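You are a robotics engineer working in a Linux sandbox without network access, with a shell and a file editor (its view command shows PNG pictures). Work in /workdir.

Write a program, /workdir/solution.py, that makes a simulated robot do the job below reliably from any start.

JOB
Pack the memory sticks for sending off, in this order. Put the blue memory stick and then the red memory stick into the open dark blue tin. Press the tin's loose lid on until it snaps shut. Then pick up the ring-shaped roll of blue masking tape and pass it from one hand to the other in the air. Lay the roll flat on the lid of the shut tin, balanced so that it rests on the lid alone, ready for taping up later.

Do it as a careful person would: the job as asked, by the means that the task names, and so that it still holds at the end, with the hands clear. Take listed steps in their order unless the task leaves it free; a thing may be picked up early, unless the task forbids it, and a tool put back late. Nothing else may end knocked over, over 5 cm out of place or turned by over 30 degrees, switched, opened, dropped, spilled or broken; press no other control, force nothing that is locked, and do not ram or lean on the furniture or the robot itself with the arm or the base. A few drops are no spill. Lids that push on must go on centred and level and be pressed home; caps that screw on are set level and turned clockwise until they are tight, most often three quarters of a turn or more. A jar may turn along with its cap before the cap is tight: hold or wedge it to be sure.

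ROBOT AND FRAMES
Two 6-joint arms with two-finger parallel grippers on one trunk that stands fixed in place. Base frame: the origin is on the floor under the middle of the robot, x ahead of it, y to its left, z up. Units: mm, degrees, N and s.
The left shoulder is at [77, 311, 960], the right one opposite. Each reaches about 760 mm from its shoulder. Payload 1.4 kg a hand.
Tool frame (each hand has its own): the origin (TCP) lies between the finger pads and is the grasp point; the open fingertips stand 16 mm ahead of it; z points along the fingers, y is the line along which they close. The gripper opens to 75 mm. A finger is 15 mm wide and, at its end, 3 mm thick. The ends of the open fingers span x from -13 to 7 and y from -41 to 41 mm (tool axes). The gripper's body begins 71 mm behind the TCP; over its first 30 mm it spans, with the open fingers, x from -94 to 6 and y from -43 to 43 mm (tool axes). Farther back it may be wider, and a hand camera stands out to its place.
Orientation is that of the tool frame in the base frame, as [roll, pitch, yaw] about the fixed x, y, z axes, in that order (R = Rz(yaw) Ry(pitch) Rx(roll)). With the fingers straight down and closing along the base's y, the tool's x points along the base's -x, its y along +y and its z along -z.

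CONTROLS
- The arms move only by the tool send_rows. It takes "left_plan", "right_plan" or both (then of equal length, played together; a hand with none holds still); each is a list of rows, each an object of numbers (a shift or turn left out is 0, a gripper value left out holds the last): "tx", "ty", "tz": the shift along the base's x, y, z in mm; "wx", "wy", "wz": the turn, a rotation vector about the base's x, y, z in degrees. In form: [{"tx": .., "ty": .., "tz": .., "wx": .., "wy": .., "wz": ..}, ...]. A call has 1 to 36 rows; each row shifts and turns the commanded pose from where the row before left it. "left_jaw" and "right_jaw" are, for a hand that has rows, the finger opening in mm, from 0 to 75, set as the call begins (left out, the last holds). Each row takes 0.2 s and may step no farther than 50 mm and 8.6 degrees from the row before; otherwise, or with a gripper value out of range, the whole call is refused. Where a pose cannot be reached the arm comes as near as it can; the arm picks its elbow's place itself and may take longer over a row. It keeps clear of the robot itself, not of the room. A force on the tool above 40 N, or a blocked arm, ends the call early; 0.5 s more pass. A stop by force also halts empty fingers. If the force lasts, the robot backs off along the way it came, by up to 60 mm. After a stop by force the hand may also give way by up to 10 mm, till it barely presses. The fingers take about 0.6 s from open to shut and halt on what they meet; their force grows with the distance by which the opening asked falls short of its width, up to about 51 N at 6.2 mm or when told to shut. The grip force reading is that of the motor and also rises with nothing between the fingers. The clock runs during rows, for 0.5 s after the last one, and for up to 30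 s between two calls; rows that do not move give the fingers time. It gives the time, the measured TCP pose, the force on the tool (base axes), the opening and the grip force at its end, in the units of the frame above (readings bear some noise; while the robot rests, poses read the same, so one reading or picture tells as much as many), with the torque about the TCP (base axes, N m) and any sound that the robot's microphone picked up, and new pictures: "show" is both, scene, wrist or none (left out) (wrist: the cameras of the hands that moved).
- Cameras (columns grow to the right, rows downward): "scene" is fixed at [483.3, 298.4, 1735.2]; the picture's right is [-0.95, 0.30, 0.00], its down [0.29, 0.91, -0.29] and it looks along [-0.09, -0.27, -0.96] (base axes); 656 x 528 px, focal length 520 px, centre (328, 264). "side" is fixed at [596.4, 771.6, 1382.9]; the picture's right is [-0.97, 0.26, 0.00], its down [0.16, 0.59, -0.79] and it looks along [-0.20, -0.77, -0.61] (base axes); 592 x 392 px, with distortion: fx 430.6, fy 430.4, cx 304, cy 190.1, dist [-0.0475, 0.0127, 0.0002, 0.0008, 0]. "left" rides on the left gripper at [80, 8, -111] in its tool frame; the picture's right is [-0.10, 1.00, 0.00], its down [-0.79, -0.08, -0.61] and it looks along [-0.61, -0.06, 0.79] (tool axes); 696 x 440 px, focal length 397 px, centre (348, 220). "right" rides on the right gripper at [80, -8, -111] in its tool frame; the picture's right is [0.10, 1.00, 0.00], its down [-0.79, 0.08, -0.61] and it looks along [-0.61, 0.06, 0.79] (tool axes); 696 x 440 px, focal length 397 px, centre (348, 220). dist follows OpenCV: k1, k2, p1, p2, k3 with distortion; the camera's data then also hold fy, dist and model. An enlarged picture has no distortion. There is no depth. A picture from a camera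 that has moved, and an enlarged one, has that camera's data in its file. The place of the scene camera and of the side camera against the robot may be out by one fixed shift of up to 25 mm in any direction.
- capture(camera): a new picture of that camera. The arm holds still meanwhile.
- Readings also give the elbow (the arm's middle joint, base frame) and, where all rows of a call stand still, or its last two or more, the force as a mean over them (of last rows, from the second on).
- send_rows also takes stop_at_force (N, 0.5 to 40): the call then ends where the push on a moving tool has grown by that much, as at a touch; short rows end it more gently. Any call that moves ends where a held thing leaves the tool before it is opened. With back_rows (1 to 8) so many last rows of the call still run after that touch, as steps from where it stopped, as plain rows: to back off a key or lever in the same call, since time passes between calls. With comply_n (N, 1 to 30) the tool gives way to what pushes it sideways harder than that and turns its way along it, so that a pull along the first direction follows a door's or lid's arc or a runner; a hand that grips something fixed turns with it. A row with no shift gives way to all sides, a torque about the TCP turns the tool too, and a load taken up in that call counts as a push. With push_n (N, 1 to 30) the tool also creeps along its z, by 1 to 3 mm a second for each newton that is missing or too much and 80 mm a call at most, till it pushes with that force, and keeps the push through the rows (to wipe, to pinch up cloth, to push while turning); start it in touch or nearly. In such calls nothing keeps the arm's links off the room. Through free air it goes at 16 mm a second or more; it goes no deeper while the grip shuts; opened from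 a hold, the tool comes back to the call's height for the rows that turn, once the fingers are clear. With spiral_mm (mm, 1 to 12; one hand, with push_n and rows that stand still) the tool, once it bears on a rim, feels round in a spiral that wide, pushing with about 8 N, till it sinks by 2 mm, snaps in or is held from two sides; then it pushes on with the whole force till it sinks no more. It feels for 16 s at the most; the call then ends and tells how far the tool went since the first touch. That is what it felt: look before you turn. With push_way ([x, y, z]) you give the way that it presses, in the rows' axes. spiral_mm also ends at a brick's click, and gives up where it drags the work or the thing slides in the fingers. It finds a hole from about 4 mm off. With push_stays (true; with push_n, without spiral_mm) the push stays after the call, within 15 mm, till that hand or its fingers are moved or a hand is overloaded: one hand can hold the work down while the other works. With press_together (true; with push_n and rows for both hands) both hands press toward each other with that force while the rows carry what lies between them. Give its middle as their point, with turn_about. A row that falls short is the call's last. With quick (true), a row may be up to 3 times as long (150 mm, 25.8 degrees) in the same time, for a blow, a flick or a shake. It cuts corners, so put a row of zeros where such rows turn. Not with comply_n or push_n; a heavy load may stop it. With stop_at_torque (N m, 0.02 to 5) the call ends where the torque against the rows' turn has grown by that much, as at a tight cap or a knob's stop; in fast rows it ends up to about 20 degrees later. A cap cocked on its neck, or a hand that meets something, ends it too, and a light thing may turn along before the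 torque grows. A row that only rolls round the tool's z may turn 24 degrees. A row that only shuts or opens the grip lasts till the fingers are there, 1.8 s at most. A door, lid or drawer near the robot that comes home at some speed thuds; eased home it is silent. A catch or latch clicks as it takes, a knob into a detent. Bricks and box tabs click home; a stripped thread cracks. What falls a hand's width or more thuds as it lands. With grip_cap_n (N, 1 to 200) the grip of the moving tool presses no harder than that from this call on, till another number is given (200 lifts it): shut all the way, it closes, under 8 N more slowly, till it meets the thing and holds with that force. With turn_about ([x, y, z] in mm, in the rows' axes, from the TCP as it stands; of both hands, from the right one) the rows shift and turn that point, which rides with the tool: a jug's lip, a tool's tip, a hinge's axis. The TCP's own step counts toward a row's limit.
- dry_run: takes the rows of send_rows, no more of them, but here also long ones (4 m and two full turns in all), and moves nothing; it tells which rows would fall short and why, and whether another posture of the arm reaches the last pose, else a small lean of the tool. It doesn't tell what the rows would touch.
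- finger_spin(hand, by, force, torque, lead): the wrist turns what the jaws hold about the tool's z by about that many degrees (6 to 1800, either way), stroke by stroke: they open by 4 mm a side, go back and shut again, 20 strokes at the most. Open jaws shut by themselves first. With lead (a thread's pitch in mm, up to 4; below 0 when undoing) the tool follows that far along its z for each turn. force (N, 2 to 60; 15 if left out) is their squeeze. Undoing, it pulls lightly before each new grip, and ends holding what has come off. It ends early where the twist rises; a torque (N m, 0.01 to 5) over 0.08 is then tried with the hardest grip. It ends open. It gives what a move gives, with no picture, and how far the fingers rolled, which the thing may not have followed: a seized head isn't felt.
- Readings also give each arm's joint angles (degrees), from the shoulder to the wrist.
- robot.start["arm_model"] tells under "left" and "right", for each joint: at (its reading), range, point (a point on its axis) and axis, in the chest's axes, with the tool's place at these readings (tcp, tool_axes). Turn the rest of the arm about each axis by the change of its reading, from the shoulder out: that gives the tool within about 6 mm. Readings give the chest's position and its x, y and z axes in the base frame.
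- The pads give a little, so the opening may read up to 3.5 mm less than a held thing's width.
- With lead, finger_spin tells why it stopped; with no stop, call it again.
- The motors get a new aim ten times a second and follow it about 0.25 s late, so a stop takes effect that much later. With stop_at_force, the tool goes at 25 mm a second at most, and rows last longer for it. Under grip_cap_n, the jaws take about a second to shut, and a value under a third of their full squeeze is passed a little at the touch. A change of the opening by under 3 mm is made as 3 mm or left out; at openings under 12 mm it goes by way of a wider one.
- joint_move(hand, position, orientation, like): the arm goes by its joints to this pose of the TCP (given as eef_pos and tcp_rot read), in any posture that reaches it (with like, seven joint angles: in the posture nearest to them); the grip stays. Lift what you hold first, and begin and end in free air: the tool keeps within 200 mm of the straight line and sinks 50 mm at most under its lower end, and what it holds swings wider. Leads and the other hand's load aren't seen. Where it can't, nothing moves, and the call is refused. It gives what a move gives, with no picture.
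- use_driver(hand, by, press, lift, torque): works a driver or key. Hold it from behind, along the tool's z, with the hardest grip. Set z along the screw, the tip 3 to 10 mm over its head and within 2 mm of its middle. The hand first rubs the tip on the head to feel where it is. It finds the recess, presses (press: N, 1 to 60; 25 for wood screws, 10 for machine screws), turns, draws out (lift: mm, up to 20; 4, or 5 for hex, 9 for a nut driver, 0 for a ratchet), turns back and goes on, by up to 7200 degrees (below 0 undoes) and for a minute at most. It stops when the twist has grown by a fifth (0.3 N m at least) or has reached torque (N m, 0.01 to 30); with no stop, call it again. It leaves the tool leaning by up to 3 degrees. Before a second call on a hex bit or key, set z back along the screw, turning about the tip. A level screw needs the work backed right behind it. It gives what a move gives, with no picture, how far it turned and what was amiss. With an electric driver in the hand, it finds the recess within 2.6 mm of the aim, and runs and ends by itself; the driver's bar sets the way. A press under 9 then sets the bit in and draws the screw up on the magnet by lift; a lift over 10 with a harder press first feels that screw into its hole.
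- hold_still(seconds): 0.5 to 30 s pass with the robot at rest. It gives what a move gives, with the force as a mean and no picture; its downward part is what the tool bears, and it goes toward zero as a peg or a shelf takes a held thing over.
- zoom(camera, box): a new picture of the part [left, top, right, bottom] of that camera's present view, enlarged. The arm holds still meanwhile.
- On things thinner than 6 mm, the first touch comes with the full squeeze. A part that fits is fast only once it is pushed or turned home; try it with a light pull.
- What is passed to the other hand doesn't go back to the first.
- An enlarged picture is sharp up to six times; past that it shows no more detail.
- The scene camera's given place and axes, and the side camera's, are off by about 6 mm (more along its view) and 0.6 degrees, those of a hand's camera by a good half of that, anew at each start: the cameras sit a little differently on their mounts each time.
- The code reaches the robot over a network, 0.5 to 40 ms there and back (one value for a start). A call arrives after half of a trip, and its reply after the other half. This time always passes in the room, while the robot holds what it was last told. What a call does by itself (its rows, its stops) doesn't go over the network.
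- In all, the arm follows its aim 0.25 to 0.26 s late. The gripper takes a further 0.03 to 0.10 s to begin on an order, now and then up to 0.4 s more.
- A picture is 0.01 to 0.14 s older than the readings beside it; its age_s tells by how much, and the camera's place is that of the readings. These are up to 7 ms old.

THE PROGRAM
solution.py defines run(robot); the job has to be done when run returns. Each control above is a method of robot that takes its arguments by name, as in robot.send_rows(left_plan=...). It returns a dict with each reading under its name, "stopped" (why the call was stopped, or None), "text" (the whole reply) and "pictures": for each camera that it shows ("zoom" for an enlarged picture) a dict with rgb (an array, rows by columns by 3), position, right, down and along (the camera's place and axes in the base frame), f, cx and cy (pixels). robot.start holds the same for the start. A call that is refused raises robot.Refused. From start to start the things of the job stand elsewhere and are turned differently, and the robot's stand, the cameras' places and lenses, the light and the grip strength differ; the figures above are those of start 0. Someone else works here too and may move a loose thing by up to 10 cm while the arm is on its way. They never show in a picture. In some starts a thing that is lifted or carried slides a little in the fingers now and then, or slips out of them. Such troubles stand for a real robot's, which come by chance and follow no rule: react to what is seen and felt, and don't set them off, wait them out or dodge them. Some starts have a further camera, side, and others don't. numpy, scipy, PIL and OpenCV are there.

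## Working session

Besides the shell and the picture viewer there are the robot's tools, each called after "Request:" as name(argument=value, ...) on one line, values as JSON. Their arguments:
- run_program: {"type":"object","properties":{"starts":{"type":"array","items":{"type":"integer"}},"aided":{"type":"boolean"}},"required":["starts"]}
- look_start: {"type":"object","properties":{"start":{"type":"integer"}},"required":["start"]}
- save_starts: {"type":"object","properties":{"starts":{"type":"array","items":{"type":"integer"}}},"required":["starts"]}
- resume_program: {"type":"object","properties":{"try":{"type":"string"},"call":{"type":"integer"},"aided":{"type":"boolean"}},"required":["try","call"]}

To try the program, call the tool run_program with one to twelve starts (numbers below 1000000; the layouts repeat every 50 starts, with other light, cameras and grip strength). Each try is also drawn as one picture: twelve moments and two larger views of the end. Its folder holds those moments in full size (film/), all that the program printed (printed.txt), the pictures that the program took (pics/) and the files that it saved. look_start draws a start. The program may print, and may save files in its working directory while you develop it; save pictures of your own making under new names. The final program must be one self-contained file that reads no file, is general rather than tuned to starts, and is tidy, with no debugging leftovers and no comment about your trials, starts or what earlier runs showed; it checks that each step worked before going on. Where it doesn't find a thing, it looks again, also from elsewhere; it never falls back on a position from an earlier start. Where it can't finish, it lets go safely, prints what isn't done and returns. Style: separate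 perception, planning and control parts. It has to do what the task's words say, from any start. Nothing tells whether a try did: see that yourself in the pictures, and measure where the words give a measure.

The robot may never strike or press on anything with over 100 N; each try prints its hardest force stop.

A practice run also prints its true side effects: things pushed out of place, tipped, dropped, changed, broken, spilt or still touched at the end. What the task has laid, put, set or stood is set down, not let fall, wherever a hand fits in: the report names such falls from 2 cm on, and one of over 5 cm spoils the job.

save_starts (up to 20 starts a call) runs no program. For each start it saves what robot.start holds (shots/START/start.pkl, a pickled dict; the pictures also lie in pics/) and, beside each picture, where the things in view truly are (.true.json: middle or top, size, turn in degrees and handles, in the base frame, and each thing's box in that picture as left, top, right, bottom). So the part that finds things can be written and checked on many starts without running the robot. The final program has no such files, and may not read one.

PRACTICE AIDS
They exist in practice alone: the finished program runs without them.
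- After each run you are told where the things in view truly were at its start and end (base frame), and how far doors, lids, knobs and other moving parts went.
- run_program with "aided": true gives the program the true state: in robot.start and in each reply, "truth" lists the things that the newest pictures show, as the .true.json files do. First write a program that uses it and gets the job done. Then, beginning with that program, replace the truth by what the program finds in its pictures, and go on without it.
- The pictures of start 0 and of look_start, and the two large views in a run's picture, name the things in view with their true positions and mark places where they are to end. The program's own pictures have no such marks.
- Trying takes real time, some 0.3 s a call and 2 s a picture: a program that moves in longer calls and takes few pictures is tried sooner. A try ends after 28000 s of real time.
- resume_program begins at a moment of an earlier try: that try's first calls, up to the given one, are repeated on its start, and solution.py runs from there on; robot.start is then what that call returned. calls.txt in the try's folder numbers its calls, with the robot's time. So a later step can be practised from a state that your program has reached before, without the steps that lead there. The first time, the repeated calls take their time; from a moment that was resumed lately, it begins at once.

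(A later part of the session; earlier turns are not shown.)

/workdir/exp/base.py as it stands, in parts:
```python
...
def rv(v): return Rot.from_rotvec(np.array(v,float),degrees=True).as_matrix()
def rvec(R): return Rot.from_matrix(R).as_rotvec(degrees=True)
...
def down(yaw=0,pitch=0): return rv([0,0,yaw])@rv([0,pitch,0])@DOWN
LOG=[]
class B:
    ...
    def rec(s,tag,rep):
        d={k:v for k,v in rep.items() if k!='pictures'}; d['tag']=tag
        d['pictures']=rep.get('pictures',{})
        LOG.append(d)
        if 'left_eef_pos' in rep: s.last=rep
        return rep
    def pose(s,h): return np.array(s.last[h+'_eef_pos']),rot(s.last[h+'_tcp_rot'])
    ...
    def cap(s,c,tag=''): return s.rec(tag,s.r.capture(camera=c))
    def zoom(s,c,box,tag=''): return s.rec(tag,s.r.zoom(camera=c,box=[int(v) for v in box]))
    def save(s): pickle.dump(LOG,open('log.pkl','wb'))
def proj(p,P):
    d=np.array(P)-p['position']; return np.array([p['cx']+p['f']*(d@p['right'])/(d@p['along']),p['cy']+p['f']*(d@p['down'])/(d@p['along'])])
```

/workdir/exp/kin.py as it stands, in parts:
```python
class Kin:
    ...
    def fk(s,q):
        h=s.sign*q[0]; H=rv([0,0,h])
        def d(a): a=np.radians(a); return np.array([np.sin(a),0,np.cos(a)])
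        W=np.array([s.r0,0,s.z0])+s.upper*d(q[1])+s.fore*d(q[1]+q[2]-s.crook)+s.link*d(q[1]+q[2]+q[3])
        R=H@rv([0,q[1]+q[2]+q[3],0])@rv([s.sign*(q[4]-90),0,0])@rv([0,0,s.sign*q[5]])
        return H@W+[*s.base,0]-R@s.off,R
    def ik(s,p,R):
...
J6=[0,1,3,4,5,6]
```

```bash
cd /workdir; cat > exp/ctl.py <<'E'
LAG=np.array([0.25,0.78,0.6,0.35,0.2,0.3])
class Arm:
    def __init__(s,b,h):
        s.b=b;s.h=h; st=b.r.start
        s.K=Kin(st['arm_model'][h],np.array(st['chest position'])) if 'arm_model' in st else None
        s.cp,s.cR=b.pose(h)
    def q(s):
        q=s.K.ik(*s.b.pose(s.h))
        return q if q is not None else np.array(s.b.last[s.h+'_joint angles'])[J6]
    def send(s,p,R,speed=30,still=0,tag='',**kw):
        d=p-s.cp; w=rvec(R@s.cR.T)
        n=int(max(1,np.ceil(1.5*np.linalg.norm(d)/speed),np.ceil(1.5*np.linalg.norm(w)/8.2)))
        t=np.linspace(0,1,n+1); f=np.diff(t*t*(3-2*t))
        rows=[dict(zip(('tx','ty','tz','wx','wy','wz'),map(float,np.r_[d*k,w*k]))) for k in f]+[{'tx':0.}]*still
        for i in range(0,len(rows),36):
            rep=s.b.rec(tag,s.b.r.send_rows(**{s.h+'_plan':rows[i:i+36]},**kw))
        s.cp,s.cR=np.array(p,float),R
        LOG[-1]['cmd']=(s.h,s.cp,s.cR)
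        if rep['stopped'] or 'out of reach' in rep['text']:
            print('STOP',rep['stopped'],[l for l in rep['text'].split('\n') if 'reach' in l]); s.cp,s.cR=s.b.pose(s.h)
        return rep
    def go(s,p,R,n=1,tol=0.5,verbose=False,**kw):
        qt=s.K.ik(p,R)
        if qt is None or qt[2]<24 or (qt<s.K.lim[:,0]+2).any() or (qt>s.K.lim[:,1]-2).any(): print('unreachable',s.h,p,qt); return None
        for i in range(n):
            q=s.q(); e=qt-q; qc=s.K.ik(s.cp,s.cR)
            if qc is None: qc=q
            lag=np.where(abs(e)>0.06,np.sign(e)*LAG,qc-q)
            rep=s.send(*s.K.fk(qt+lag),**kw)
            p1,R1=s.b.pose(s.h)
            if verbose: print('go',s.h,i,'err',p1-p,rvec(R1@R.T),'qerr',s.q()-qt,'lag',s.K.ik(s.cp,s.cR)-s.q())
            if np.linalg.norm(p1-p)<tol: break
        return rep
E
cat > exp/e2.py <<'E'
def run(robot):
    b=B(robot); b.rec('start',robot.start)
    T={}
    for t in robot.start['truth']:
        n=t['name']
        if n=='memory stick': n='blue' if t['centre'][1]>0 else 'red'
        T[n]=t
    R=Arm(b,'right'); Lf=Arm(b,'left')
    def look(A,c,h,yaw,pitch,roll=0,zoom=False,n=1):
        Rm=down(yaw,-pitch)@rv([roll,0,0])
        ray=Rm@np.array([-0.45,0,0.89])
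        cam=np.array(c)-ray*h
        p=cam-Rm@np.array([80,0,-111.])
        p[2]=max(p[2],800)
        if A.go(p,Rm,n=n,verbose=True) is None: return
        rep=b.cap(A.h,tag='look')
        if zoom:
            u=proj(rep['pictures'][A.h],c); w=int(60*397/h*1.4)
            b.zoom(A.h,[max(0,u[0]-w),max(0,u[1]-w*0.7),min(696,u[0]+w),min(440,u[1]+w*0.7)],tag='zoom')
    try:
        lid=T['tin lid']['centre']; tin=T['tin']['centre']
        for a in [(200,0,0,0,True,4),(200,0,15,0,False,4),(260,0,30,0,True,4),(200,40,15),(200,-30,15),(200,-70,0),(200,80,0),(220,0,10,10),(220,0,10,-10),(280,0,0),(200,0,0),(200,0,-15,0,True)]:
            look(R,lid,*a)
        look(R,T['red']['centre'],170,0,0,0,True); look(R,T['red']['centre'],190,0,30,0,True); look(R,T['red']['centre'],190,-70,15,0,True)
        for a in [(230,30,15,0,True,3),(230,0,20),(230,70,15,0,True),(260,30,30,0,True),(230,30,0,0,True),(230,30,15)]:
            look(R,tin,*a)
        R.go([350,-250,950],down(0,-10))
        tape=T['masking tape']['centre']
        for a in [(260,0,10,0,True,3),(260,0,30,0,True),(260,-40,15),(260,40,15),(260,0,-10)]:
            look(Lf,tape,*a)
        for a in [(180,0,10,0,True,3),(220,-30,25),(220,-70,10)]:
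            look(Lf,T['blue']['centre'],*a)
        for a in [(260,-40,20),(260,-70,20),(260,-20,30)]:
            look(Lf,tin,*a)
        Lf.go([400,200,900],down(0,-10))
        for j in (60,45,30,15,0,75):
            Lf.send(Lf.cp,Lf.cR,still=3,left_jaw=j); b.cap('left',tag='jaw')
    finally: b.save()
E
cat exp/base.py exp/kin.py exp/ctl.py exp/e2.py > solution.py
```

```text
(no output)
```

Request:
run_program(starts=[0,3,7], aided=true)

```text
start 0: the program ran to its end; ended at 97 s after 98 calls; force stops 0; side effects: none; picture: runs/004_start0/film.png
truly, at the start (base frame, mm): memory stick middle [500.0, 98.0, 754.0], turned 0.0 degrees; tin middle [466.0, -1.0, 758.0], turned 84.0 degrees; memory stick middle [510.0, -262.0, 754.0], turned 0.0 degrees; masking tape middle [566.0, 278.0, 762.0], turned -128.0 degrees; tin lid middle [510.0, -180.0, 751.0], turned 0.0 degrees; memory card middle [670.0, 467.0, 772.0], turned -90.0 degrees; memory card middle [670.0, 501.0, 772.0], turned -90.0 degrees; memory card middle [670.0, 433.0, 772.0], turned -90.0 degrees
truly, at the end (base frame, mm): memory stick middle [500.0, 98.0, 754.0], turned 0.0 degrees; tin middle [466.0, -1.0, 758.0], turned 84.0 degrees; memory stick middle [578.0, -265.0, 754.0], turned 7.0 degrees; masking tape middle [566.0, 278.0, 762.0], turned -128.0 degrees; tin lid middle [510.0, -180.0, 751.0], turned 0.0 degrees; patch lead plug middle [685.0, 110.0, 756.0], turned 112.0 degrees; field recorder stop key middle [700.0, 246.0, 790.0], slid to -0.0 (shut 0.0, open 2.0); field recorder record key middle [700.0, 278.0, 790.0], slid to -0.0 (shut 0.0, open 2.0); recorder power switch middle [702.0, 322.0, 792.0], slid to 0.0 (shut 0.0, open 8.0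); recorder level wheel middle [720.0, 216.0, 771.0], turned to 135.0 degrees (shut 0.0, open 270.0); memory card middle [670.0, 399.0, 772.0], turned -90.0 degrees; patch lead plug middle [685.0, 0.0, 756.0], turned -112.0 degrees; memory card middle [670.0, 433.0, 772.0], turned -90.0 degrees; field recorder middle [768.0, 280.0, 769.0], turned -90.0 degrees; patch lead middle [724.0, 57.0, 753.0]; card rack middle [670.0, 450.0, 759.0], turned -90.0 degrees
truly, parts that move: top pedestal drawer slides from 0 (shut) to 455 (open) mm: 0 at the start, 0 to 0 on the way, 0 at the end; recorder level wheel turns from 0 (shut) to 270 (open) degrees: 135 at the start, 135 to 135 on the way, 135 at the end; field recorder stop key slides from 0 (shut) to 2 (open) mm: -0 at the start, -0 to -0 on the way, -0 at the end; field recorder record key slides from 0 (shut) to 2 (open) mm: -0 at the start, -0 to -0 on the way, -0 at the end; recorder power switch slides from 0 (shut) to 8 (open) mm: 0 at the start, 0 to 0 on the way, 0 at the end
14 -0.01] lag [ 0.1  -0.22 -0.5   0.05  0.34  0.31]
go right 0 err [-0.94  0.32  0.37] [-0.19  0.07 -0.1 ] qerr [ 0.14 -0.02 -0.06  0.21  0.17  0.21] lag [-0.39  0.8  -0.54  0.14 -0.37 -0.51]
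go right 0 err [-3.72 -1.28 -0.17] [-0.28  0.3   0.25] qerr [ 0.19 -0.44  0.53  0.32 -0.01 -0.07] lag [ 0.06 -0.34  0.07 -0.67  0.21  0.37]
unreachable right [445.65 -12.75 851.7 ] None
go right 0 err [-2.44  0.18  0.57] [ 0.13 -0.04  0.23] qerr [ 0.17 -0.57  0.85 -0.4  -0.1  -0.03] lag [-0.42  1.35 -1.45  0.75 -0.1  -0.27]
go left 0 err [ 1.25 -1.7  -1.25] [-0.49 -0.2   0.01] qerr [ 0.02  0.14  0.04 -0.41 -0.47  0.12] lag [ 0.23  0.64 -0.64  0.06  0.27  0.18]
go left 1 err [-0.15 -1.3  -1.35] [-0.3   0.1  -0.25] qerr [ 0.06  0.12  0.1  -0.14 -0.33 -0.14] lag [ 0.17 -0.9  -0.74  0.49  0.53 -0.16]
go left 2 err [-0.05 -1.1  -1.15] [-0.3   0.1   0.15] qerr [ 0.02  0.14  0.03 -0.08 -0.27  0.22] lag [ 0.15 -0.92 -0.63  0.43  0.47  0.08]
go left 0 err [-0.36 -1.2  -0.67] [ 0.  -0.1  0.1] qerr [ 0.2  -0.04  0.26 -0.32  0.16  0.26] lag [ 0.05 -0.74  0.34 -0.03  0.04  0.04]
go left 0 err [-0.85  0.5  -1.12] [-0.16  0.26  0.12] qerr [-0.12  0.13  0.03  0.11 -0.14  0.03] lag [-0.13  0.65 -0.63  0.24 -0.06 -0.33]
go left 0 err [-0.05 -0.4  -1.02] [ 0.06 -0.08 -0.2 ] qerr [ 0.08 -0.03  0.3  -0.36  0.05 -0.14] lag [ 0.17  0.81 -0.9   0.71  0.15  0.44]
unreachable left [550.47 278.   887.  ] None
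go left 0 err [ 1.13 -1.7  -1.48] [-0.2  -0.6  -0.04] qerr [ 0.15 -0.14  0.6  -1.09  0.09  0.1 ] lag [ 0.1   0.92 -1.2   0.74 -0.29 -0.4 ]
go left 1 err [ 0.43  0.6  -0.68] [ 0.  -0.1  0.1] qerr [-0.07 -0.02  0.19 -0.26  0.05  0.02] lag [-0.18  0.8  -0.79  0.61 -0.25 -0.32]
go left 2 err [-0.27 -1.   -0.48] [-0.2   0.   -0.13] qerr [ 0.06 -0.01  0.13 -0.21 -0.19 -0.04] lag [ 0.19  0.81 -0.73  0.56 -0.06 -0.28]
go left 0 err [ 0.45  0.97 -2.03] [ 0.02  0.22 -0.04] qerr [-0.18  0.37 -0.12 -0.03 -0.16 -0.18] lag [-0.07 -1.15  0.72 -0.32 -0.04 -0.12]
go left 0 err [ 0.04  1.98 -1.01] [-0.13  0.06  0.18] qerr [-0.28 -0.11  0.43 -0.31 -0.15 -0.08] lag [ 0.03  0.89 -1.03  0.66 -0.05 -0.22]
go left 0 err [ 0.88 -0.62 -2.98] [-0.21  0.04 -0.17] qerr [-0.09  0.39  0.13 -0.6  -0.27 -0.18] lag [ 0.34 -1.17  0.47  0.25  0.47  0.48]
go left 0 err [ 1.38  0.93 -1.68] [0.28 0.1  0.2 ] qerr [-0.12  0.47 -0.4   0.15  0.21  0.03] lag [-0.13  0.31 -0.2   0.2  -0.41 -0.33]
go left 0 err [-1.22  0.35 -1.87] [-0.21  0.18 -0.05] qerr [-0.04 -0.02  0.5  -0.48 -0.29  0.05] lag [ 0.29 -0.76  0.1   0.13  0.49  0.25]

start 3: the program ran to its end; ended at 98 s after 97 calls; force stops 0; side effects: none; picture: runs/004_start3/film.png
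truly, at the start (base frame, mm): memory stick middle [500.0, 148.0, 754.0], turned 0.0 degrees; tin middle [503.0, -34.0, 758.0], turned 48.0 degrees; memory stick middle [510.0, -212.0, 754.0], turned 0.0 degrees; masking tape middle [440.0, 331.0, 762.0], turned 178.0 degrees; tin lid middle [510.0, -130.0, 751.0], turned 0.0 degrees; patch lead plug middle [685.0, 160.0, 756.0], turned 112.0 degrees; patch lead plug middle [685.0, 50.0, 756.0], turned -112.0 degrees; field recorder stop key middle [700.0, 296.0, 790.0], slid to -0.0 (shut 0.0, open 2.0); field recorder record key middle [700.0, 328.0, 790.0], slid to -0.0 (shut 0.0, open 2.0); recorder level wheel middle [720.0, 266.0, 771.0], turned to 135.0 degrees (shut 0.0, open 270.0); recorder power switch middle [702.0, 372.0, 792.0], slid to 0.0 (shut 0.0, open 8.0); patch lead middle [724.0, 107.0, 753.0]
truly, at the end (base frame, mm): memory stick middle [500.0, 148.0, 754.0], turned 0.0 degrees; tin middle [503.0, -34.0, 758.0], turned 48.0 degrees; memory stick middle [510.0, -212.0, 754.0], turned 0.0 degrees; masking tape middle [440.0, 331.0, 762.0], turned 178.0 degrees; tin lid middle [510.0, -130.0, 751.0], turned 0.0 degrees; patch lead plug middle [685.0, 160.0, 756.0], turned 112.0 degrees; field recorder stop key middle [700.0, 296.0, 790.0], slid to -0.0 (shut 0.0, open 2.0); field recorder record key middle [700.0, 328.0, 790.0], slid to -0.0 (shut 0.0, open 2.0); patch lead plug middle [685.0, 50.0, 756.0], turned -112.0 degrees; recorder level wheel middle [720.0, 266.0, 771.0], turned to 135.0 degrees (shut 0.0, open 270.0); patch lead middle [724.0, 107.0, 753.0]; field recorder middle [768.0, 330.0, 769.0], turned -90.0 degrees; memory card middle [670.0, 483.0, 772.0], turned -90.0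 degrees; card rack middle [670.0, 500.0, 759.0], turned -90.0 degrees; memory card middle [670.0, 517.0, 772.0], turned -90.0 degrees
truly, parts that move: field recorder stop key slides from 0 (shut) to 2 (open) mm: -0 at the start, -0 to -0 on the way, -0 at the end; field recorder record key slides from 0 (shut) to 2 (open) mm: -0 at the start, -0 to -0 on the way, -0 at the end; recorder level wheel turns from 0 (shut) to 270 (open) degrees: 135 at the start, 135 to 135 on the way, 135 at the end; recorder power switch slides from 0 (shut) to 8 (open) mm: 0 at the start, 0 to 0 on the way, 0 at the end; top pedestal drawer slides from 0 (shut) to 455 (open) mm: 0 at the start, 0 to 0 on the way, 0 at the end; tester switch turns from -12 (shut) to 12 (open) degrees: -12 at the start, -12 to -12 on the way, -12 at the end; test key slides from 0 (shut) to 2 (open) mm: -0 at the start, -0 to -0 on the way, -0 at the end
] [-0.06  0.12  0.03] qerr [-0.13  0.23 -0.53  0.47 -0.03 -0.15] lag [-0.12  0.55 -0.07 -0.12 -0.17 -0.15]
go right 0 err [-0.72  0.22 -0.47] [-0.07 -0.04  0.25] qerr [ 0.09 -0.04  0.18 -0.14 -0.   -0.18] lag [ 0.16 -0.74  0.42 -0.21  0.2   0.48]
unreachable right [482.65 -45.75 851.7 ] None
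go right 0 err [-0.24 -0.12  0.77] [-0.15  0.26 -0.3 ] qerr [-0.    0.19 -0.54  0.65  0.07  0.29] lag [-0.25  0.59 -0.06 -0.3  -0.27  0.01]
go left 0 err [ 0.15 -0.1   3.55] [ 0.  -0.9 -0. ] qerr [-0.02 -1.04  0.48 -0.34 -0.08 -0.01] lag [-0.23  0.26  0.12 -0.01 -0.12 -0.29]
go left 1 err [-0.95  0.6  -2.05] [0.2  0.5  0.03] qerr [ 0.01  0.41 -0.02  0.1   0.24 -0.  ] lag [-0.23  0.37 -0.58  0.25 -0.04 -0.29]
go left 2 err [ 1.65  0.4  -0.05] [ 0.1  -0.1   0.02] qerr [ 0.    0.25 -0.32 -0.04  0.09  0.  ] lag [-0.23 -1.03 -0.26 -0.31 -0.29 -0.29]
go left 0 err [-0.56 -0.3   0.43] [ 0.09 -0.3   0.15] qerr [ 0.11 -0.42  0.39 -0.29  0.17  0.21] lag [-0.36 -0.36  0.21 -0.06 -0.37 -0.51]
go left 0 err [ 0.55  0.7  -0.82] [-0.23  0.32  0.1 ] qerr [-0.17  0.52 -0.5   0.36 -0.16 -0.05] lag [-0.08  0.26 -0.1  -0.01 -0.04 -0.25]
go left 0 err [-2.15 -0.6  -0.82] [-0.22 -0.19 -0.08] qerr [ 0.01 -0.52  0.88 -0.56 -0.22 -0.03] lag [ 0.24 -0.26 -0.28  0.21  0.42  0.33]
go left 0 err [ 0.63  0.7  -0.1 ] [-0.   0.1  0.1] qerr [-0.1   0.3  -0.45  0.26  0.01  0.  ] lag [-0.15  0.48 -0.15  0.09 -0.21 -0.3 ]
go left 0 err [-5.37 -0.1  -3.78] [0.3  1.2  0.05] qerr [ 0.18  0.38  0.23  0.63 -0.07  0.25] lag [ 0.07  0.4   0.37 -0.98  0.27  0.05]
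go left 1 err [ 2.43  0.2  -0.48] [-0.1  -0.3   0.18] qerr [-0.12  0.25 -0.34 -0.22  0.01  0.06] lag [-0.13 -1.03 -0.26 -0.13  0.19 -0.36]
go left 2 err [-0.87 -0.2  -0.68] [ 0.1   0.3  -0.08] qerr [ 0.06  0.2  -0.2   0.32 -0.01 -0.02] lag [ 0.19 -0.98  0.8   0.03  0.19 -0.34]
go left 0 err [-1.25  1.17 -0.23] [ 0.2   0.35 -0.  ] qerr [-0.07 -0.01 -0.04  0.45  0.05 -0.11] lag [-0.18 -0.77  0.64 -0.8  -0.25 -0.19]
go left 0 err [ 0.04 -2.42  0.49] [-0.32 -0.01 -0.12] qerr [ 0.18  0.03 -0.18  0.03 -0.29  0.09] lag [ 0.07  0.75 -0.42  0.32  0.09 -0.39]
go left 0 err [-2.52  1.08 -1.78] [ 0.31  0.52 -0.03] qerr [ 0.06  0.05  0.23  0.32 -0.05  0.04] lag [ 0.19 -0.83  0.37 -0.67  0.25  0.26]
go left 0 err [1.18 0.43 0.52] [0.19 0.07 0.2 ] qerr [-0.07  0.35 -0.76  0.55  0.16  0.1 ] lag [-0.18  0.43  0.16 -0.2  -0.36 -0.4 ]
go left 0 err [-1.22  0.15 -1.67] [ 0.01  0.53 -0.3 ] qerr [-0.07  0.19 -0.05  0.22 -0.48 -0.17] lag [ 0.32 -0.97  0.65 -0.57  0.68  0.47]

start 7: the program ran to its end; ended at 98 s after 101 calls; force stops 0; side effects: none; picture: runs/004_start7/film.png
truly, at the start (base frame, mm): memory stick middle [450.0, 98.0, 754.0], turned 0.0 degrees; tin middle [385.0, -93.0, 758.0], turned -99.0 degrees; memory stick middle [460.0, -262.0, 754.0], turned 0.0 degrees; masking tape middle [507.0, 247.0, 762.0], turned -43.0 degrees; tin lid middle [460.0, -180.0, 751.0], turned 0.0 degrees; memory card middle [620.0, 433.0, 772.0], turned -90.0 degrees; memory card middle [620.0, 467.0, 772.0], turned -90.0 degrees; memory card middle [620.0, 399.0, 772.0], turned -90.0 degrees; memory card middle [620.0, 501.0, 772.0], turned -90.0 degrees; card rack middle [620.0, 450.0, 759.0], turned -90.0 degrees; recorder power switch middle [652.0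, 322.0, 792.0], slid to 0.0 (shut 0.0, open 8.0); patch lead plug middle [635.0, 0.0, 756.0], turned -112.0 degrees; field recorder record key middle [650.0, 278.0, 790.0], slid to -0.0 (shut 0.0, open 2.0); field recorder stop key middle [650.0, 246.0, 790.0], slid to -0.0 (shut 0.0, open 2.0)
truly, at the end (base frame, mm): memory stick middle [450.0, 98.0, 754.0], turned 0.0 degrees; tin middle [385.0, -93.0, 758.0], turned -99.0 degrees; memory stick middle [460.0, -262.0, 754.0], turned 0.0 degrees; masking tape middle [507.0, 247.0, 762.0], turned -43.0 degrees; tin lid middle [460.0, -180.0, 751.0], turned 0.0 degrees; field recorder stop key middle [650.0, 246.0, 790.0], slid to -0.0 (shut 0.0, open 2.0); patch lead plug middle [635.0, 110.0, 756.0], turned 112.0 degrees; field recorder record key middle [650.0, 278.0, 790.0], slid to -0.0 (shut 0.0, open 2.0); recorder power switch middle [652.0, 322.0, 792.0], slid to 0.0 (shut 0.0, open 8.0); recorder level wheel middle [670.0, 216.0, 771.0], turned to 135.0 degrees (shut 0.0, open 270.0); memory card middle [620.0, 399.0, 772.0], turned -90.0 degrees; patch lead plug middle [635.0, 0.0, 756.0], turned -112.0 degrees; field recorder middle [718.0, 280.0, 769.0], turned -90.0 degrees; memory card middle [620.0, 433.0, 772.0], turned -90.0 degrees; patch lead middle [674.0, 57.0, 753.0]; card rack middle [620.0, 450.0, 759.0], turned -90.0 degrees
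truly, parts that move: recorder power switch slides from 0 (shut) to 8 (open) mm: 0 at the start, 0 to 0 on the way, 0 at the end; field recorder record key slides from 0 (shut) to 2 (open) mm: -0 at the start, -0 to -0 on the way, -0 at the end; field recorder stop key slides from 0 (shut) to 2 (open) mm: -0 at the start, -0 to -0 on the way, -0 at the end; top pedestal drawer slides from 0 (shut) to 455 (open) mm: 0 at the start, 0 to 0 on the way, 0 at the end; recorder level wheel turns from 0 (shut) to 270 (open) degrees: 135 at the start, 135 to 135 on the way, 135 at the end
] [-0.41  0.05 -0.23] qerr [ 0.17  0.21 -0.25  0.22  0.41  0.32] lag [-0.42  0.57 -0.35  0.13 -0.61 -0.62]
go right 0 err [-2.02  0.42  1.03] [0.27 0.04 0.25] qerr [ 0.13 -0.58  0.29  0.17 -0.28  0.02] lag [ 0.12 -0.2   0.31 -0.52  0.48  0.28]
go right 0 err [-0.35  0.15  0.4 ] [-0.1   0.17  0.3 ] qerr [ 0.07  0.11 -0.25  0.33 -0.01 -0.23] lag [-0.32  0.67 -0.35  0.02 -0.19 -0.07]
go right 0 err [-1.04  0.88  1.47] [0.17 0.1  0.05] qerr [ 0.12 -0.25 -0.05  0.29 -0.17  0.12] lag [ 0.13 -0.53  0.65 -0.64  0.37  0.18]
go left 0 err [ 1.05 -0.3  -0.45] [-0.3   0.2  -0.05] qerr [-0.11  0.41 -0.52  0.27 -0.34 -0.1 ] lag [ 0.36  0.37 -0.08 -0.62  0.54  0.4 ]
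go left 1 err [-0.85 -0.2  -2.15] [-0.3   0.2   0.05] qerr [-0.09  0.11  0.35 -0.29 -0.32  0.01] lag [ 0.34 -0.89  0.25 -0.06  0.52  0.29]
go left 2 err [-1.15 -0.1   0.15] [-0.1   0.2  -0.02] qerr [-0.02 -0.08  0.09  0.17 -0.13 -0.01] lag [ 0.27 -0.7  -0.69  0.18  0.33  0.3 ]
go left 0 err [ 0.64 -0.3   0.33] [-0.17  0.2  -0.1 ] qerr [-0.09  0.18 -0.39  0.37 -0.27 -0.06] lag [ 0.34 -0.96  0.99 -0.72  0.47  0.36]
go left 0 err [-0.85 -0.7  -1.22] [-0.08  0.2   0.05] qerr [ 0.07  0.08  0.16 -0.06 -0.06  0.13] lag [-0.32  0.7  -0.76  0.41 -0.14 -0.43]
go left 0 err [-0.45 -0.5  -1.12] [-0.12  0.29 -0.07] qerr [ 0.01  0.23 -0.11  0.12 -0.19 -0.04] lag [ 0.24  0.55 -0.49  0.23  0.39  0.34]
unreachable left [491.47 247.   887.  ] None
go left 0 err [ 1.03 -1.   -0.08] [-0.1  -0.3   0.18] qerr [ 0.07  0.02 -0.01 -0.3   0.09  0.24] lag [ 0.18  0.76 -0.59 -0.05 -0.29 -0.54]
go left 1 err [1.73 0.6  0.02] [-0.  -0.1 -0. ] qerr [-0.15  0.18 -0.33  0.05  0.02 -0.16] lag [-0.1   0.58 -0.26  0.3  -0.22 -0.14]
go left 2 err [-2.37  0.7  -1.68] [-0.   0.5 -0. ] qerr [-0.03  0.05  0.33  0.06 -0.23  0.01] lag [ 0.28 -0.83  0.27  0.24  0.01  0.29]
go left 0 err [-0.15  1.27 -0.93] [ 0.1   0.17 -0.1 ] qerr [-0.17  0.12  0.03  0.06 -0.1  -0.25] lag [-0.08 -0.9   0.57 -0.41 -0.1  -0.05]
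go left 0 err [ 0.74  0.18 -0.31] [-0.07  0.18  0.27] qerr [-0.13  0.28 -0.39  0.24 -0.12  0.15] lag [-0.12  0.5  -0.21  0.11 -0.08 -0.45]
go left 0 err [-2.82  2.58 -2.58] [ 0.03  0.62 -0.34] qerr [-0.11 -0.26  0.96 -0.32 -0.6  -0.27] lag [ 0.36 -0.52 -0.36 -0.03  0.8   0.57]
go left 0 err [ 1.18 -0.37 -0.68] [ 0.  -0.3  0.2] qerr [ 0.01  0.1   0.04 -0.36  0.28  0.14] lag [-0.26  0.68 -0.64  0.71 -0.48 -0.44]
go left 0 err [-0.72  0.15  0.53] [-0.31 -0.1  -0.15] qerr [ 0.04 -0.39  0.55 -0.51 -0.11 -0.08] lag [ 0.21 -0.39  0.05  0.16  0.31  0.38]
```

```bash
cd /workdir; python3 - <<'E'
import pickle,cv2,numpy as np
L=pickle.load(open('runs/004_start3/log.pkl','rb'))
ims=[(i,d['pictures']['zoom']['rgb']) for i,d in enumerate(L) if d['tag']=='zoom']
print([(i,m.shape) for i,m in ims])
def tile(ims,n):
    ims=[cv2.resize(m,(696,440)) if m.shape[:2]!=(440,696) else m for m in ims]
    while len(ims)%n: ims.append(ims[0]*0)
    return np.vstack([np.hstack(ims[i:i+n]) for i in range(0,len(ims),n)])
cv2.imwrite('pics/a.png',tile([m for i,m in ims],3)[...,::-1])
E
```

```text
[(3, (440, 696, 3)), (14, (440, 696, 3)), (33, (440, 696, 3)), (36, (440, 696, 3)), (39, (440, 696, 3)), (44, (440, 696, 3)), (49, (440, 696, 3)), (52, (440, 696, 3)), (60, (440, 696, 3)), (63, (440, 696, 3)), (74, (440, 696, 3))]
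```

View /workdir/pics/a.png

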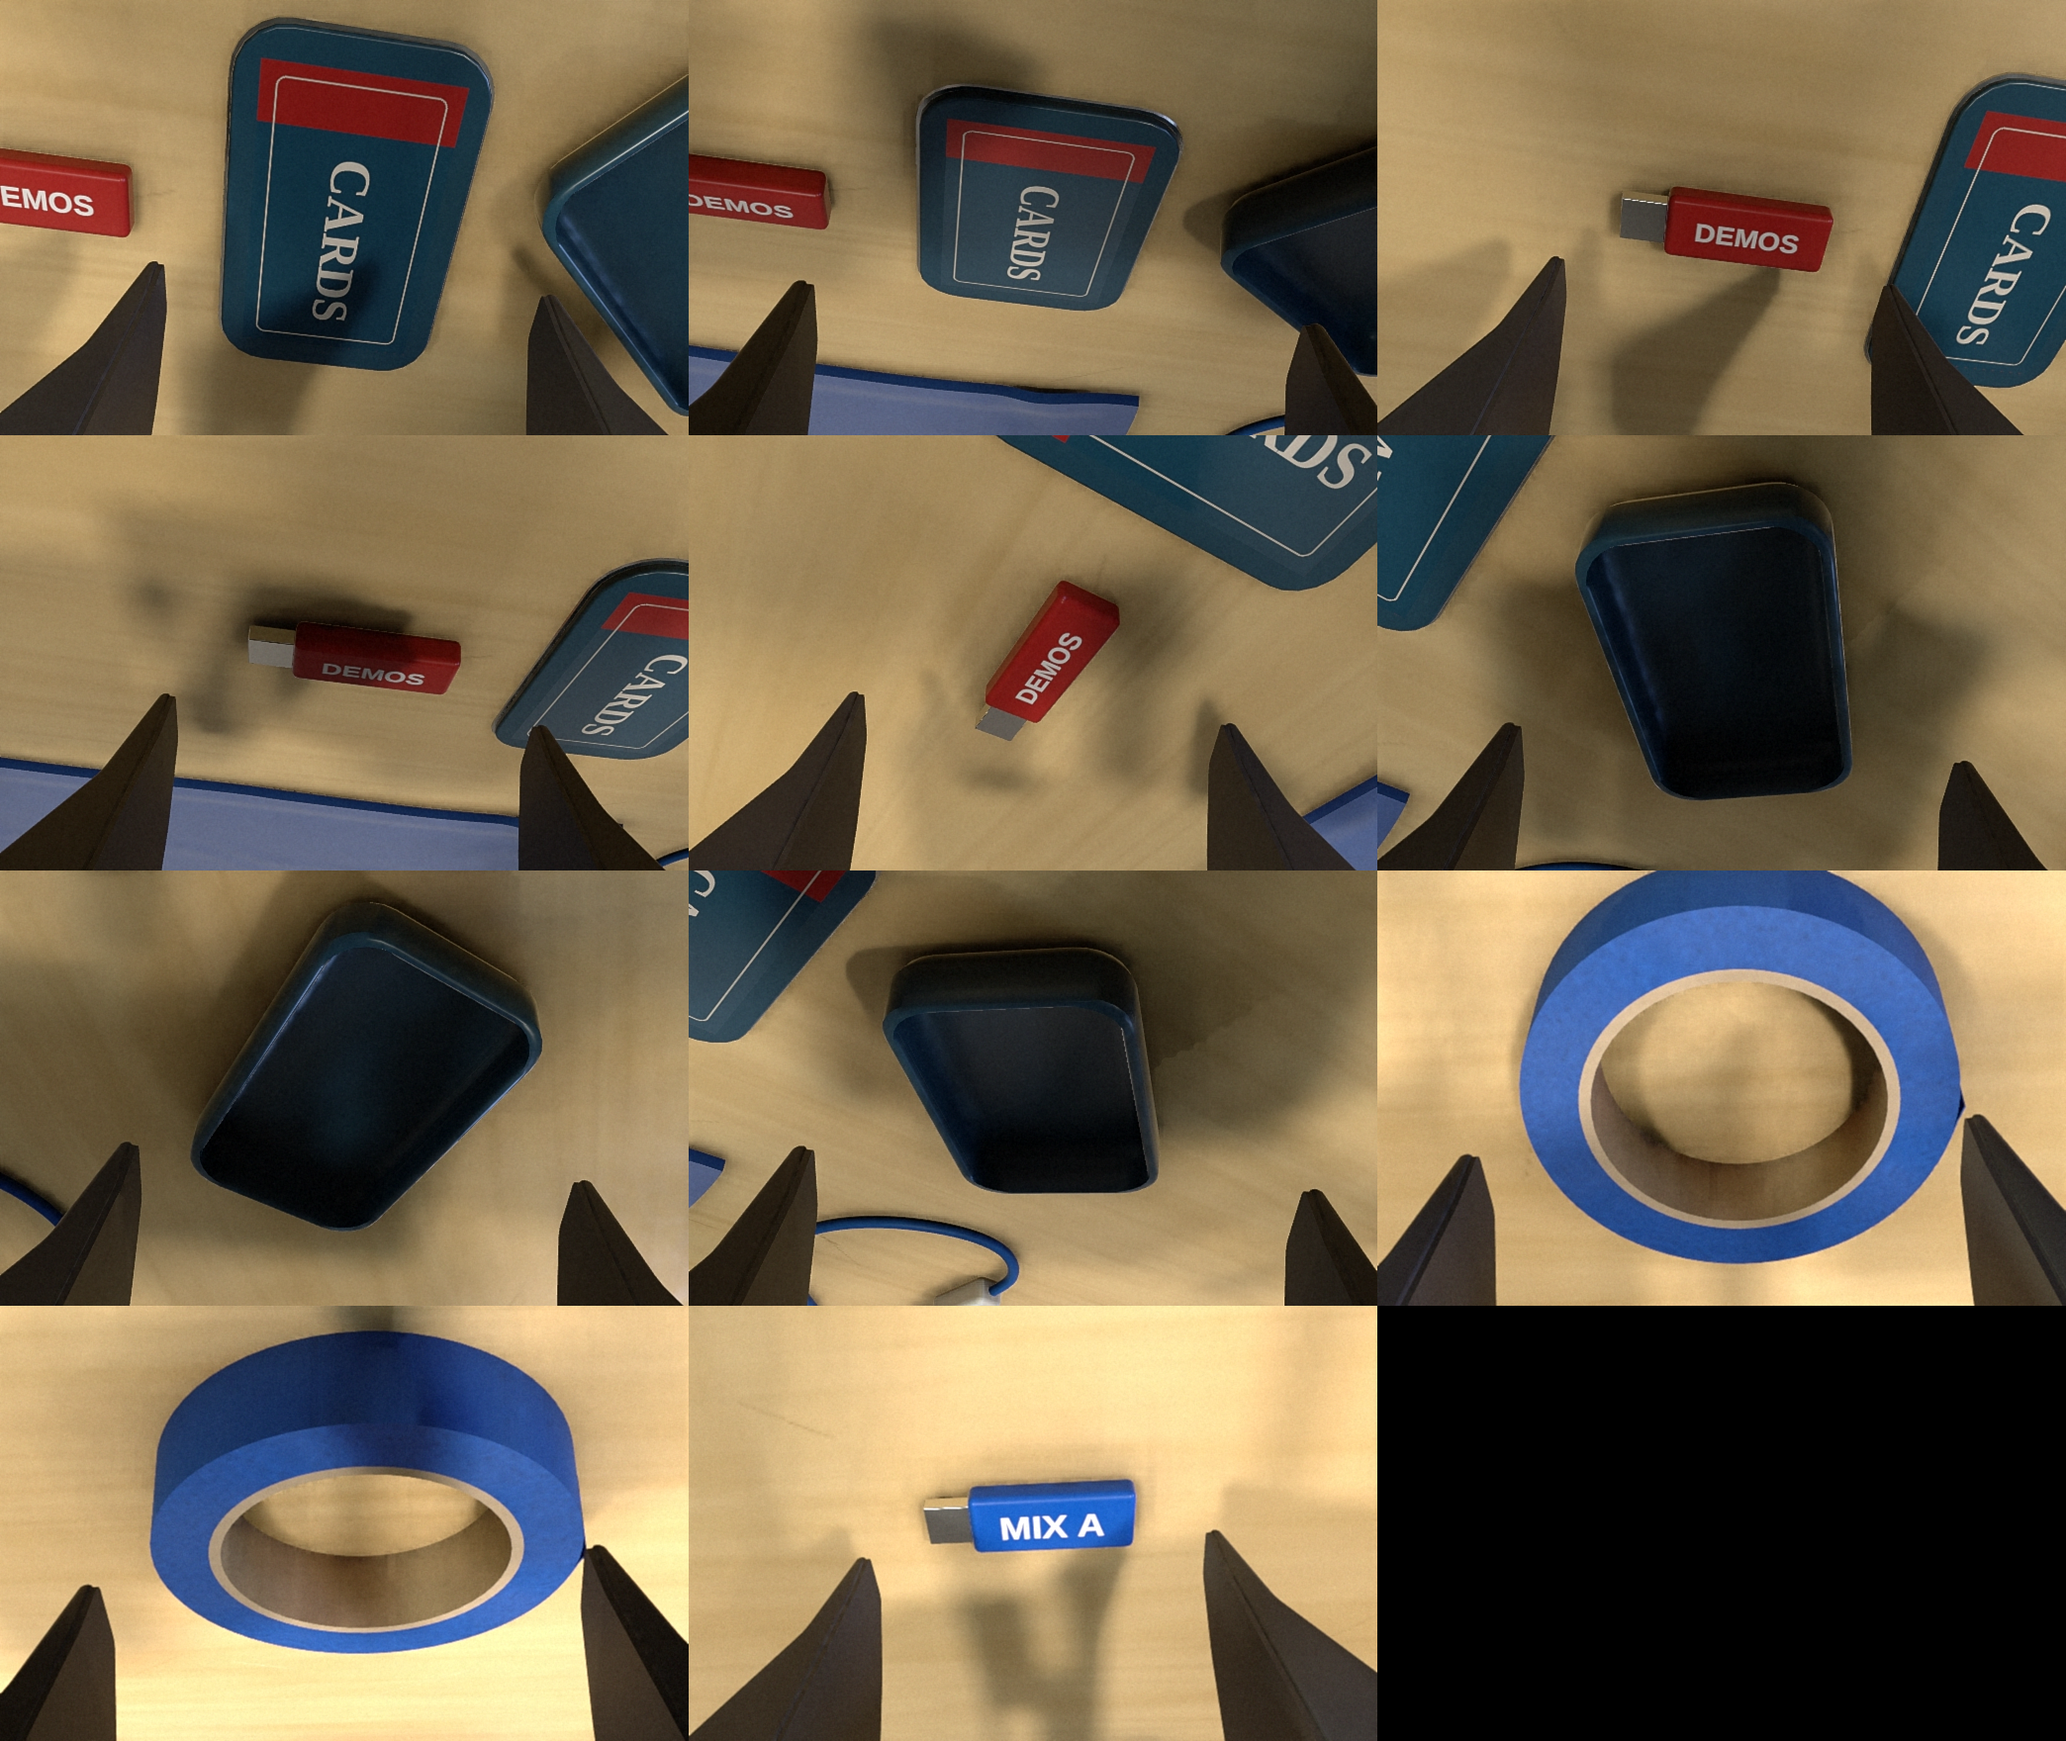

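```bash
cd /workdir
cat > exp/vis.py <<'E'
import cv2
def rring(L,W,r,z,n=6):
    out=[]
    for k,(sx,sy) in enumerate(((1,1),(-1,1),(-1,-1),(1,-1))):
        a=np.radians(90*k+np.linspace(0,90,n))
        out.append(np.c_[sx*(L/2-r)+r*np.cos(a),sy*(W/2-r)+r*np.sin(a),np.full(n,z)])
    return np.vstack(out)
def solid(L,W,r,levels,n=6):
    return np.vstack([rring(L-2*i,W-2*i,max(r-i,0.1),z,n) for i,z in levels])
class Cam:
    def __init__(s,p):
        s.R=np.c_[p['right'],p['down'],p['along']]; u,_,v=np.linalg.svd(s.R); s.R=u@v
        s.t=np.array(p['position'],float); s.f,s.cx,s.cy=p['f'],p['cx'],p['cy']; s.rgb=p['rgb']
        im=s.rgb.astype(np.float32); s.im=im
        b=cv2.GaussianBlur(im,(0,0),1.0)+4
        r,g,bl=b[...,0],b[...,1],b[...,2]
        w=(r>g*1.05)&(r<g*1.5)&(g>bl*1.15)&(g<bl*2)&(r>90)
        s.wood=np.median(b[w],0)
        c=np.log(b/s.wood); s.blue=c[...,2]-c[...,0]; s.red=c[...,0]-c[...,1]; s.lum=c.mean(2)
    def proj(s,P,R=None,t=None):
        R=s.R if R is None else R; t=s.t if t is None else t
        c=(P-t)@R; return c[...,:2]/c[...,2:]*s.f+[s.cx,s.cy]
def outline(V,uv,step=3):
    h=cv2.convexHull(uv.astype(np.float32),returnPoints=False)[:,0]
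    a,b=h,np.roll(h,-1); e=uv[b]-uv[a]; ln=np.linalg.norm(e,axis=1)+1e-9; cum=np.r_[0,np.cumsum(ln)]
    ss=np.arange(step/2,cum[-1],step); k=np.searchsorted(cum,ss)-1; f=((ss-cum[k])/ln[k])[:,None]
    n=np.c_[e[:,1],-e[:,0]]/ln[:,None]
    if (n[0]@(uv[a[0]]-uv.mean(0)))<0: n=-n
    return V[a[k]]*(1-f)+V[b[k]]*f,n[k]
def profiles(img,uv,n,offs):
    t=np.c_[-n[:,1],n[:,0]]; acc=0
    for k in (-1,0,1):
        g=(uv[:,None]+offs[None,:,None]*n[:,None]+k*t[:,None]-0.5).astype(np.float32)
        acc=acc+cv2.remap(img,g[...,0],g[...,1],cv2.INTER_LINEAR,borderMode=cv2.BORDER_REPLICATE)
    return acc/3
def sig(x): return 1/(1+np.exp(-np.clip(x,-30,30)))
def find_edges(cam,uv,n,reach,inside,outside):
    offs=np.arange(-reach-4,reach+4.01,0.5)
    p=profiles(cam.im,uv,n,offs); pi=profiles(inside,uv,n,offs); po=profiles(outside,uv,n,offs)
    d=p[:,9:-7]-p[:,7:-9]
    g=np.linalg.norm(d,axis=2)
    sc=g*pi[:,2:-14]*po[:,14:-2]; o=offs[8:-8]
    pk=np.zeros_like(g,bool); pk[:,1:-1]=(g[:,1:-1]>=g[:,:-2])&(g[:,1:-1]>g[:,2:])
    sc=sc*pk; k=np.clip(sc.argmax(1),1,g.shape[1]-2); i=np.arange(len(k))
    den=g[i,k-1]-2*g[i,k]+g[i,k+1]; sub=np.where(den<-1e-6,0.5*(g[i,k-1]-g[i,k+1])/np.minimum(den,-1e-6),0)
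    H,W=cam.im.shape[:2]
    ok=(sc[i,k]>3)&(sc[i,k]>0.35*g[i,k])&(uv[:,0]>4)&(uv[:,0]<W-4)&(uv[:,1]>4)&(uv[:,1]<H-4)
    return o[k]+0.5*np.clip(sub,-1,1),ok
def masks(cam):
    wood=(sig((0.38-cam.blue)/0.06)*sig((0.3-cam.red)/0.06)*sig((cam.lum+1.6)/0.1)).astype(np.float32)
    return dict(wood=wood,blue=sig((cam.blue-0.7)/0.1).astype(np.float32),red=sig((cam.red-0.5)/0.1).astype(np.float32),
                tin=np.maximum(sig((cam.blue-0.5)/0.1),sig((-1.5-cam.lum)/0.15)).astype(np.float32))
def place(V,x,y,yaw,z=750.): return V@rv([0,0,yaw]).T+[x,y,z]
E
cat > t3.py <<'E'
exec(open('exp/base.py').read()); exec(open('exp/kin.py').read()); exec(open('exp/vis.py').read())
from scipy.optimize import least_squares
def initial(cam,M,kind,V):
    uv=cam.proj(V); m=(M[kind]>0.5).astype(np.float32)
    t=np.zeros_like(m); cv2.fillConvexPoly(t,cv2.convexHull(uv.astype(np.int32)),1)
    t=2*t-cv2.dilate(t,np.ones((15,15)))
    F=np.fft.irfft2(np.fft.rfft2(m-M['wood'])*np.conj(np.fft.rfft2(t)),m.shape); F=np.fft.fftshift(F)
    H,W=m.shape; r=int(cam.f*0.17); sub=F[H//2-r:H//2+r,W//2-r:W//2+r]; k=np.unravel_index(sub.argmax(),sub.shape)
    du,dv=k[1]-r,k[0]-r
    cam.R=cam.R@rv(np.degrees([dv/cam.f,-du/cam.f,0]))
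def fitcam(cam,M,objs,reaches=(14,10,6,4,2.5,2,2)):
    R0,t0=cam.R.copy(),cam.t.copy(); x=np.zeros(6)
    for reach in reaches:
        P=[];N=[];U=[]
        for kind,V in objs:
            p,n=outline(V,cam.proj(V)); uv=cam.proj(p); o,ok=find_edges(cam,uv,n,reach*cam.f/400,M[kind],M['wood'])
            P.append(p[ok]);N.append(n[ok]);U.append((uv+o[:,None]*n)[ok])
        P,N,U=map(np.vstack,(P,N,U))
        def res(x): return np.r_[((cam.proj(P,rv(x[:3])@R0,t0+x[3:])-U)*N).sum(1),x[:3]/10,x[3:]/30]
        x=least_squares(res,x,loss='cauchy',f_scale=max(0.4,reach/6)).x
        cam.R,cam.t=rv(x[:3])@R0,t0+x[3:]
    return P,N,U,res(x)[:-6]
LID=solid(96,61,13,[(0,0),(0,2),(1,3)])
if __name__=='__main__':
    out=[]
    for run,idx in (('004_start3',3),('004_start0',None),('004_start7',None)):
        L=pickle.load(open(f'runs/{run}/log.pkl','rb'))
        lid=[t for t in L[0]['truth'] if t['name']=='tin lid'][0]['centre']
        d=[d for d in L if d['tag']=='zoom'][0]
        cam=Cam(d['pictures']['zoom']); M=masks(cam); V=place(LID,*lid[:2],0); R0,t0=cam.R,cam.t
        initial(cam,M,'blue',V); P,N,U,r=fitcam(cam,M,[('blue',V)])
        print(rvec(cam.R@R0.T),cam.t-t0,np.median(abs(r)),len(r))
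        gx,gy=np.meshgrid(np.arange(-55,55,0.125),np.arange(-35,35,0.125))
        uv=(cam.proj(np.dstack([gx+lid[0],gy+lid[1],gx*0+753]))-0.5).astype(np.float32)
        im=cv2.remap(cam.rgb,uv[...,0],uv[...,1],cv2.INTER_CUBIC)
        w=im.min(2).astype(float)
        py=w[:,300:340].mean(1); px=w[140:170].mean(0)
        print('frame y',gy[:200,0][py[:200][60:].argmax()+60],gy[360:,0][py[360:500].argmax()],'x',gx[0,100:200][px[100:200].argmax()],gx[0,680:800][px[680:800].argmax()])
        cv2.polylines(im,[((rring(96,61,13,0)[:,:2]+[55,35])*8).astype(np.int32)],True,(0,255,0))
        out.append(im)
    cv2.imwrite('pics/a.png',np.hstack(out[:2])[...,::-1])
E
python3 t3.py
```

```text
[ 0.54 -1.18  2.76] [-4.68 -5.66 -2.21] 0.1826268912057611 294
frame y -20.25 20.0 x -36.75 36.75
[-1.3   2.32 -0.99] [ 2.92 -0.68  3.82] 0.18702064842249833 329
frame y -20.125 20.0 x -36.875 36.75
[-0.56  0.16 -2.03] [ 2.83  2.57 -3.21] 0.22098288994412443 303
frame y -20.125 20.0 x -36.75 36.75
```

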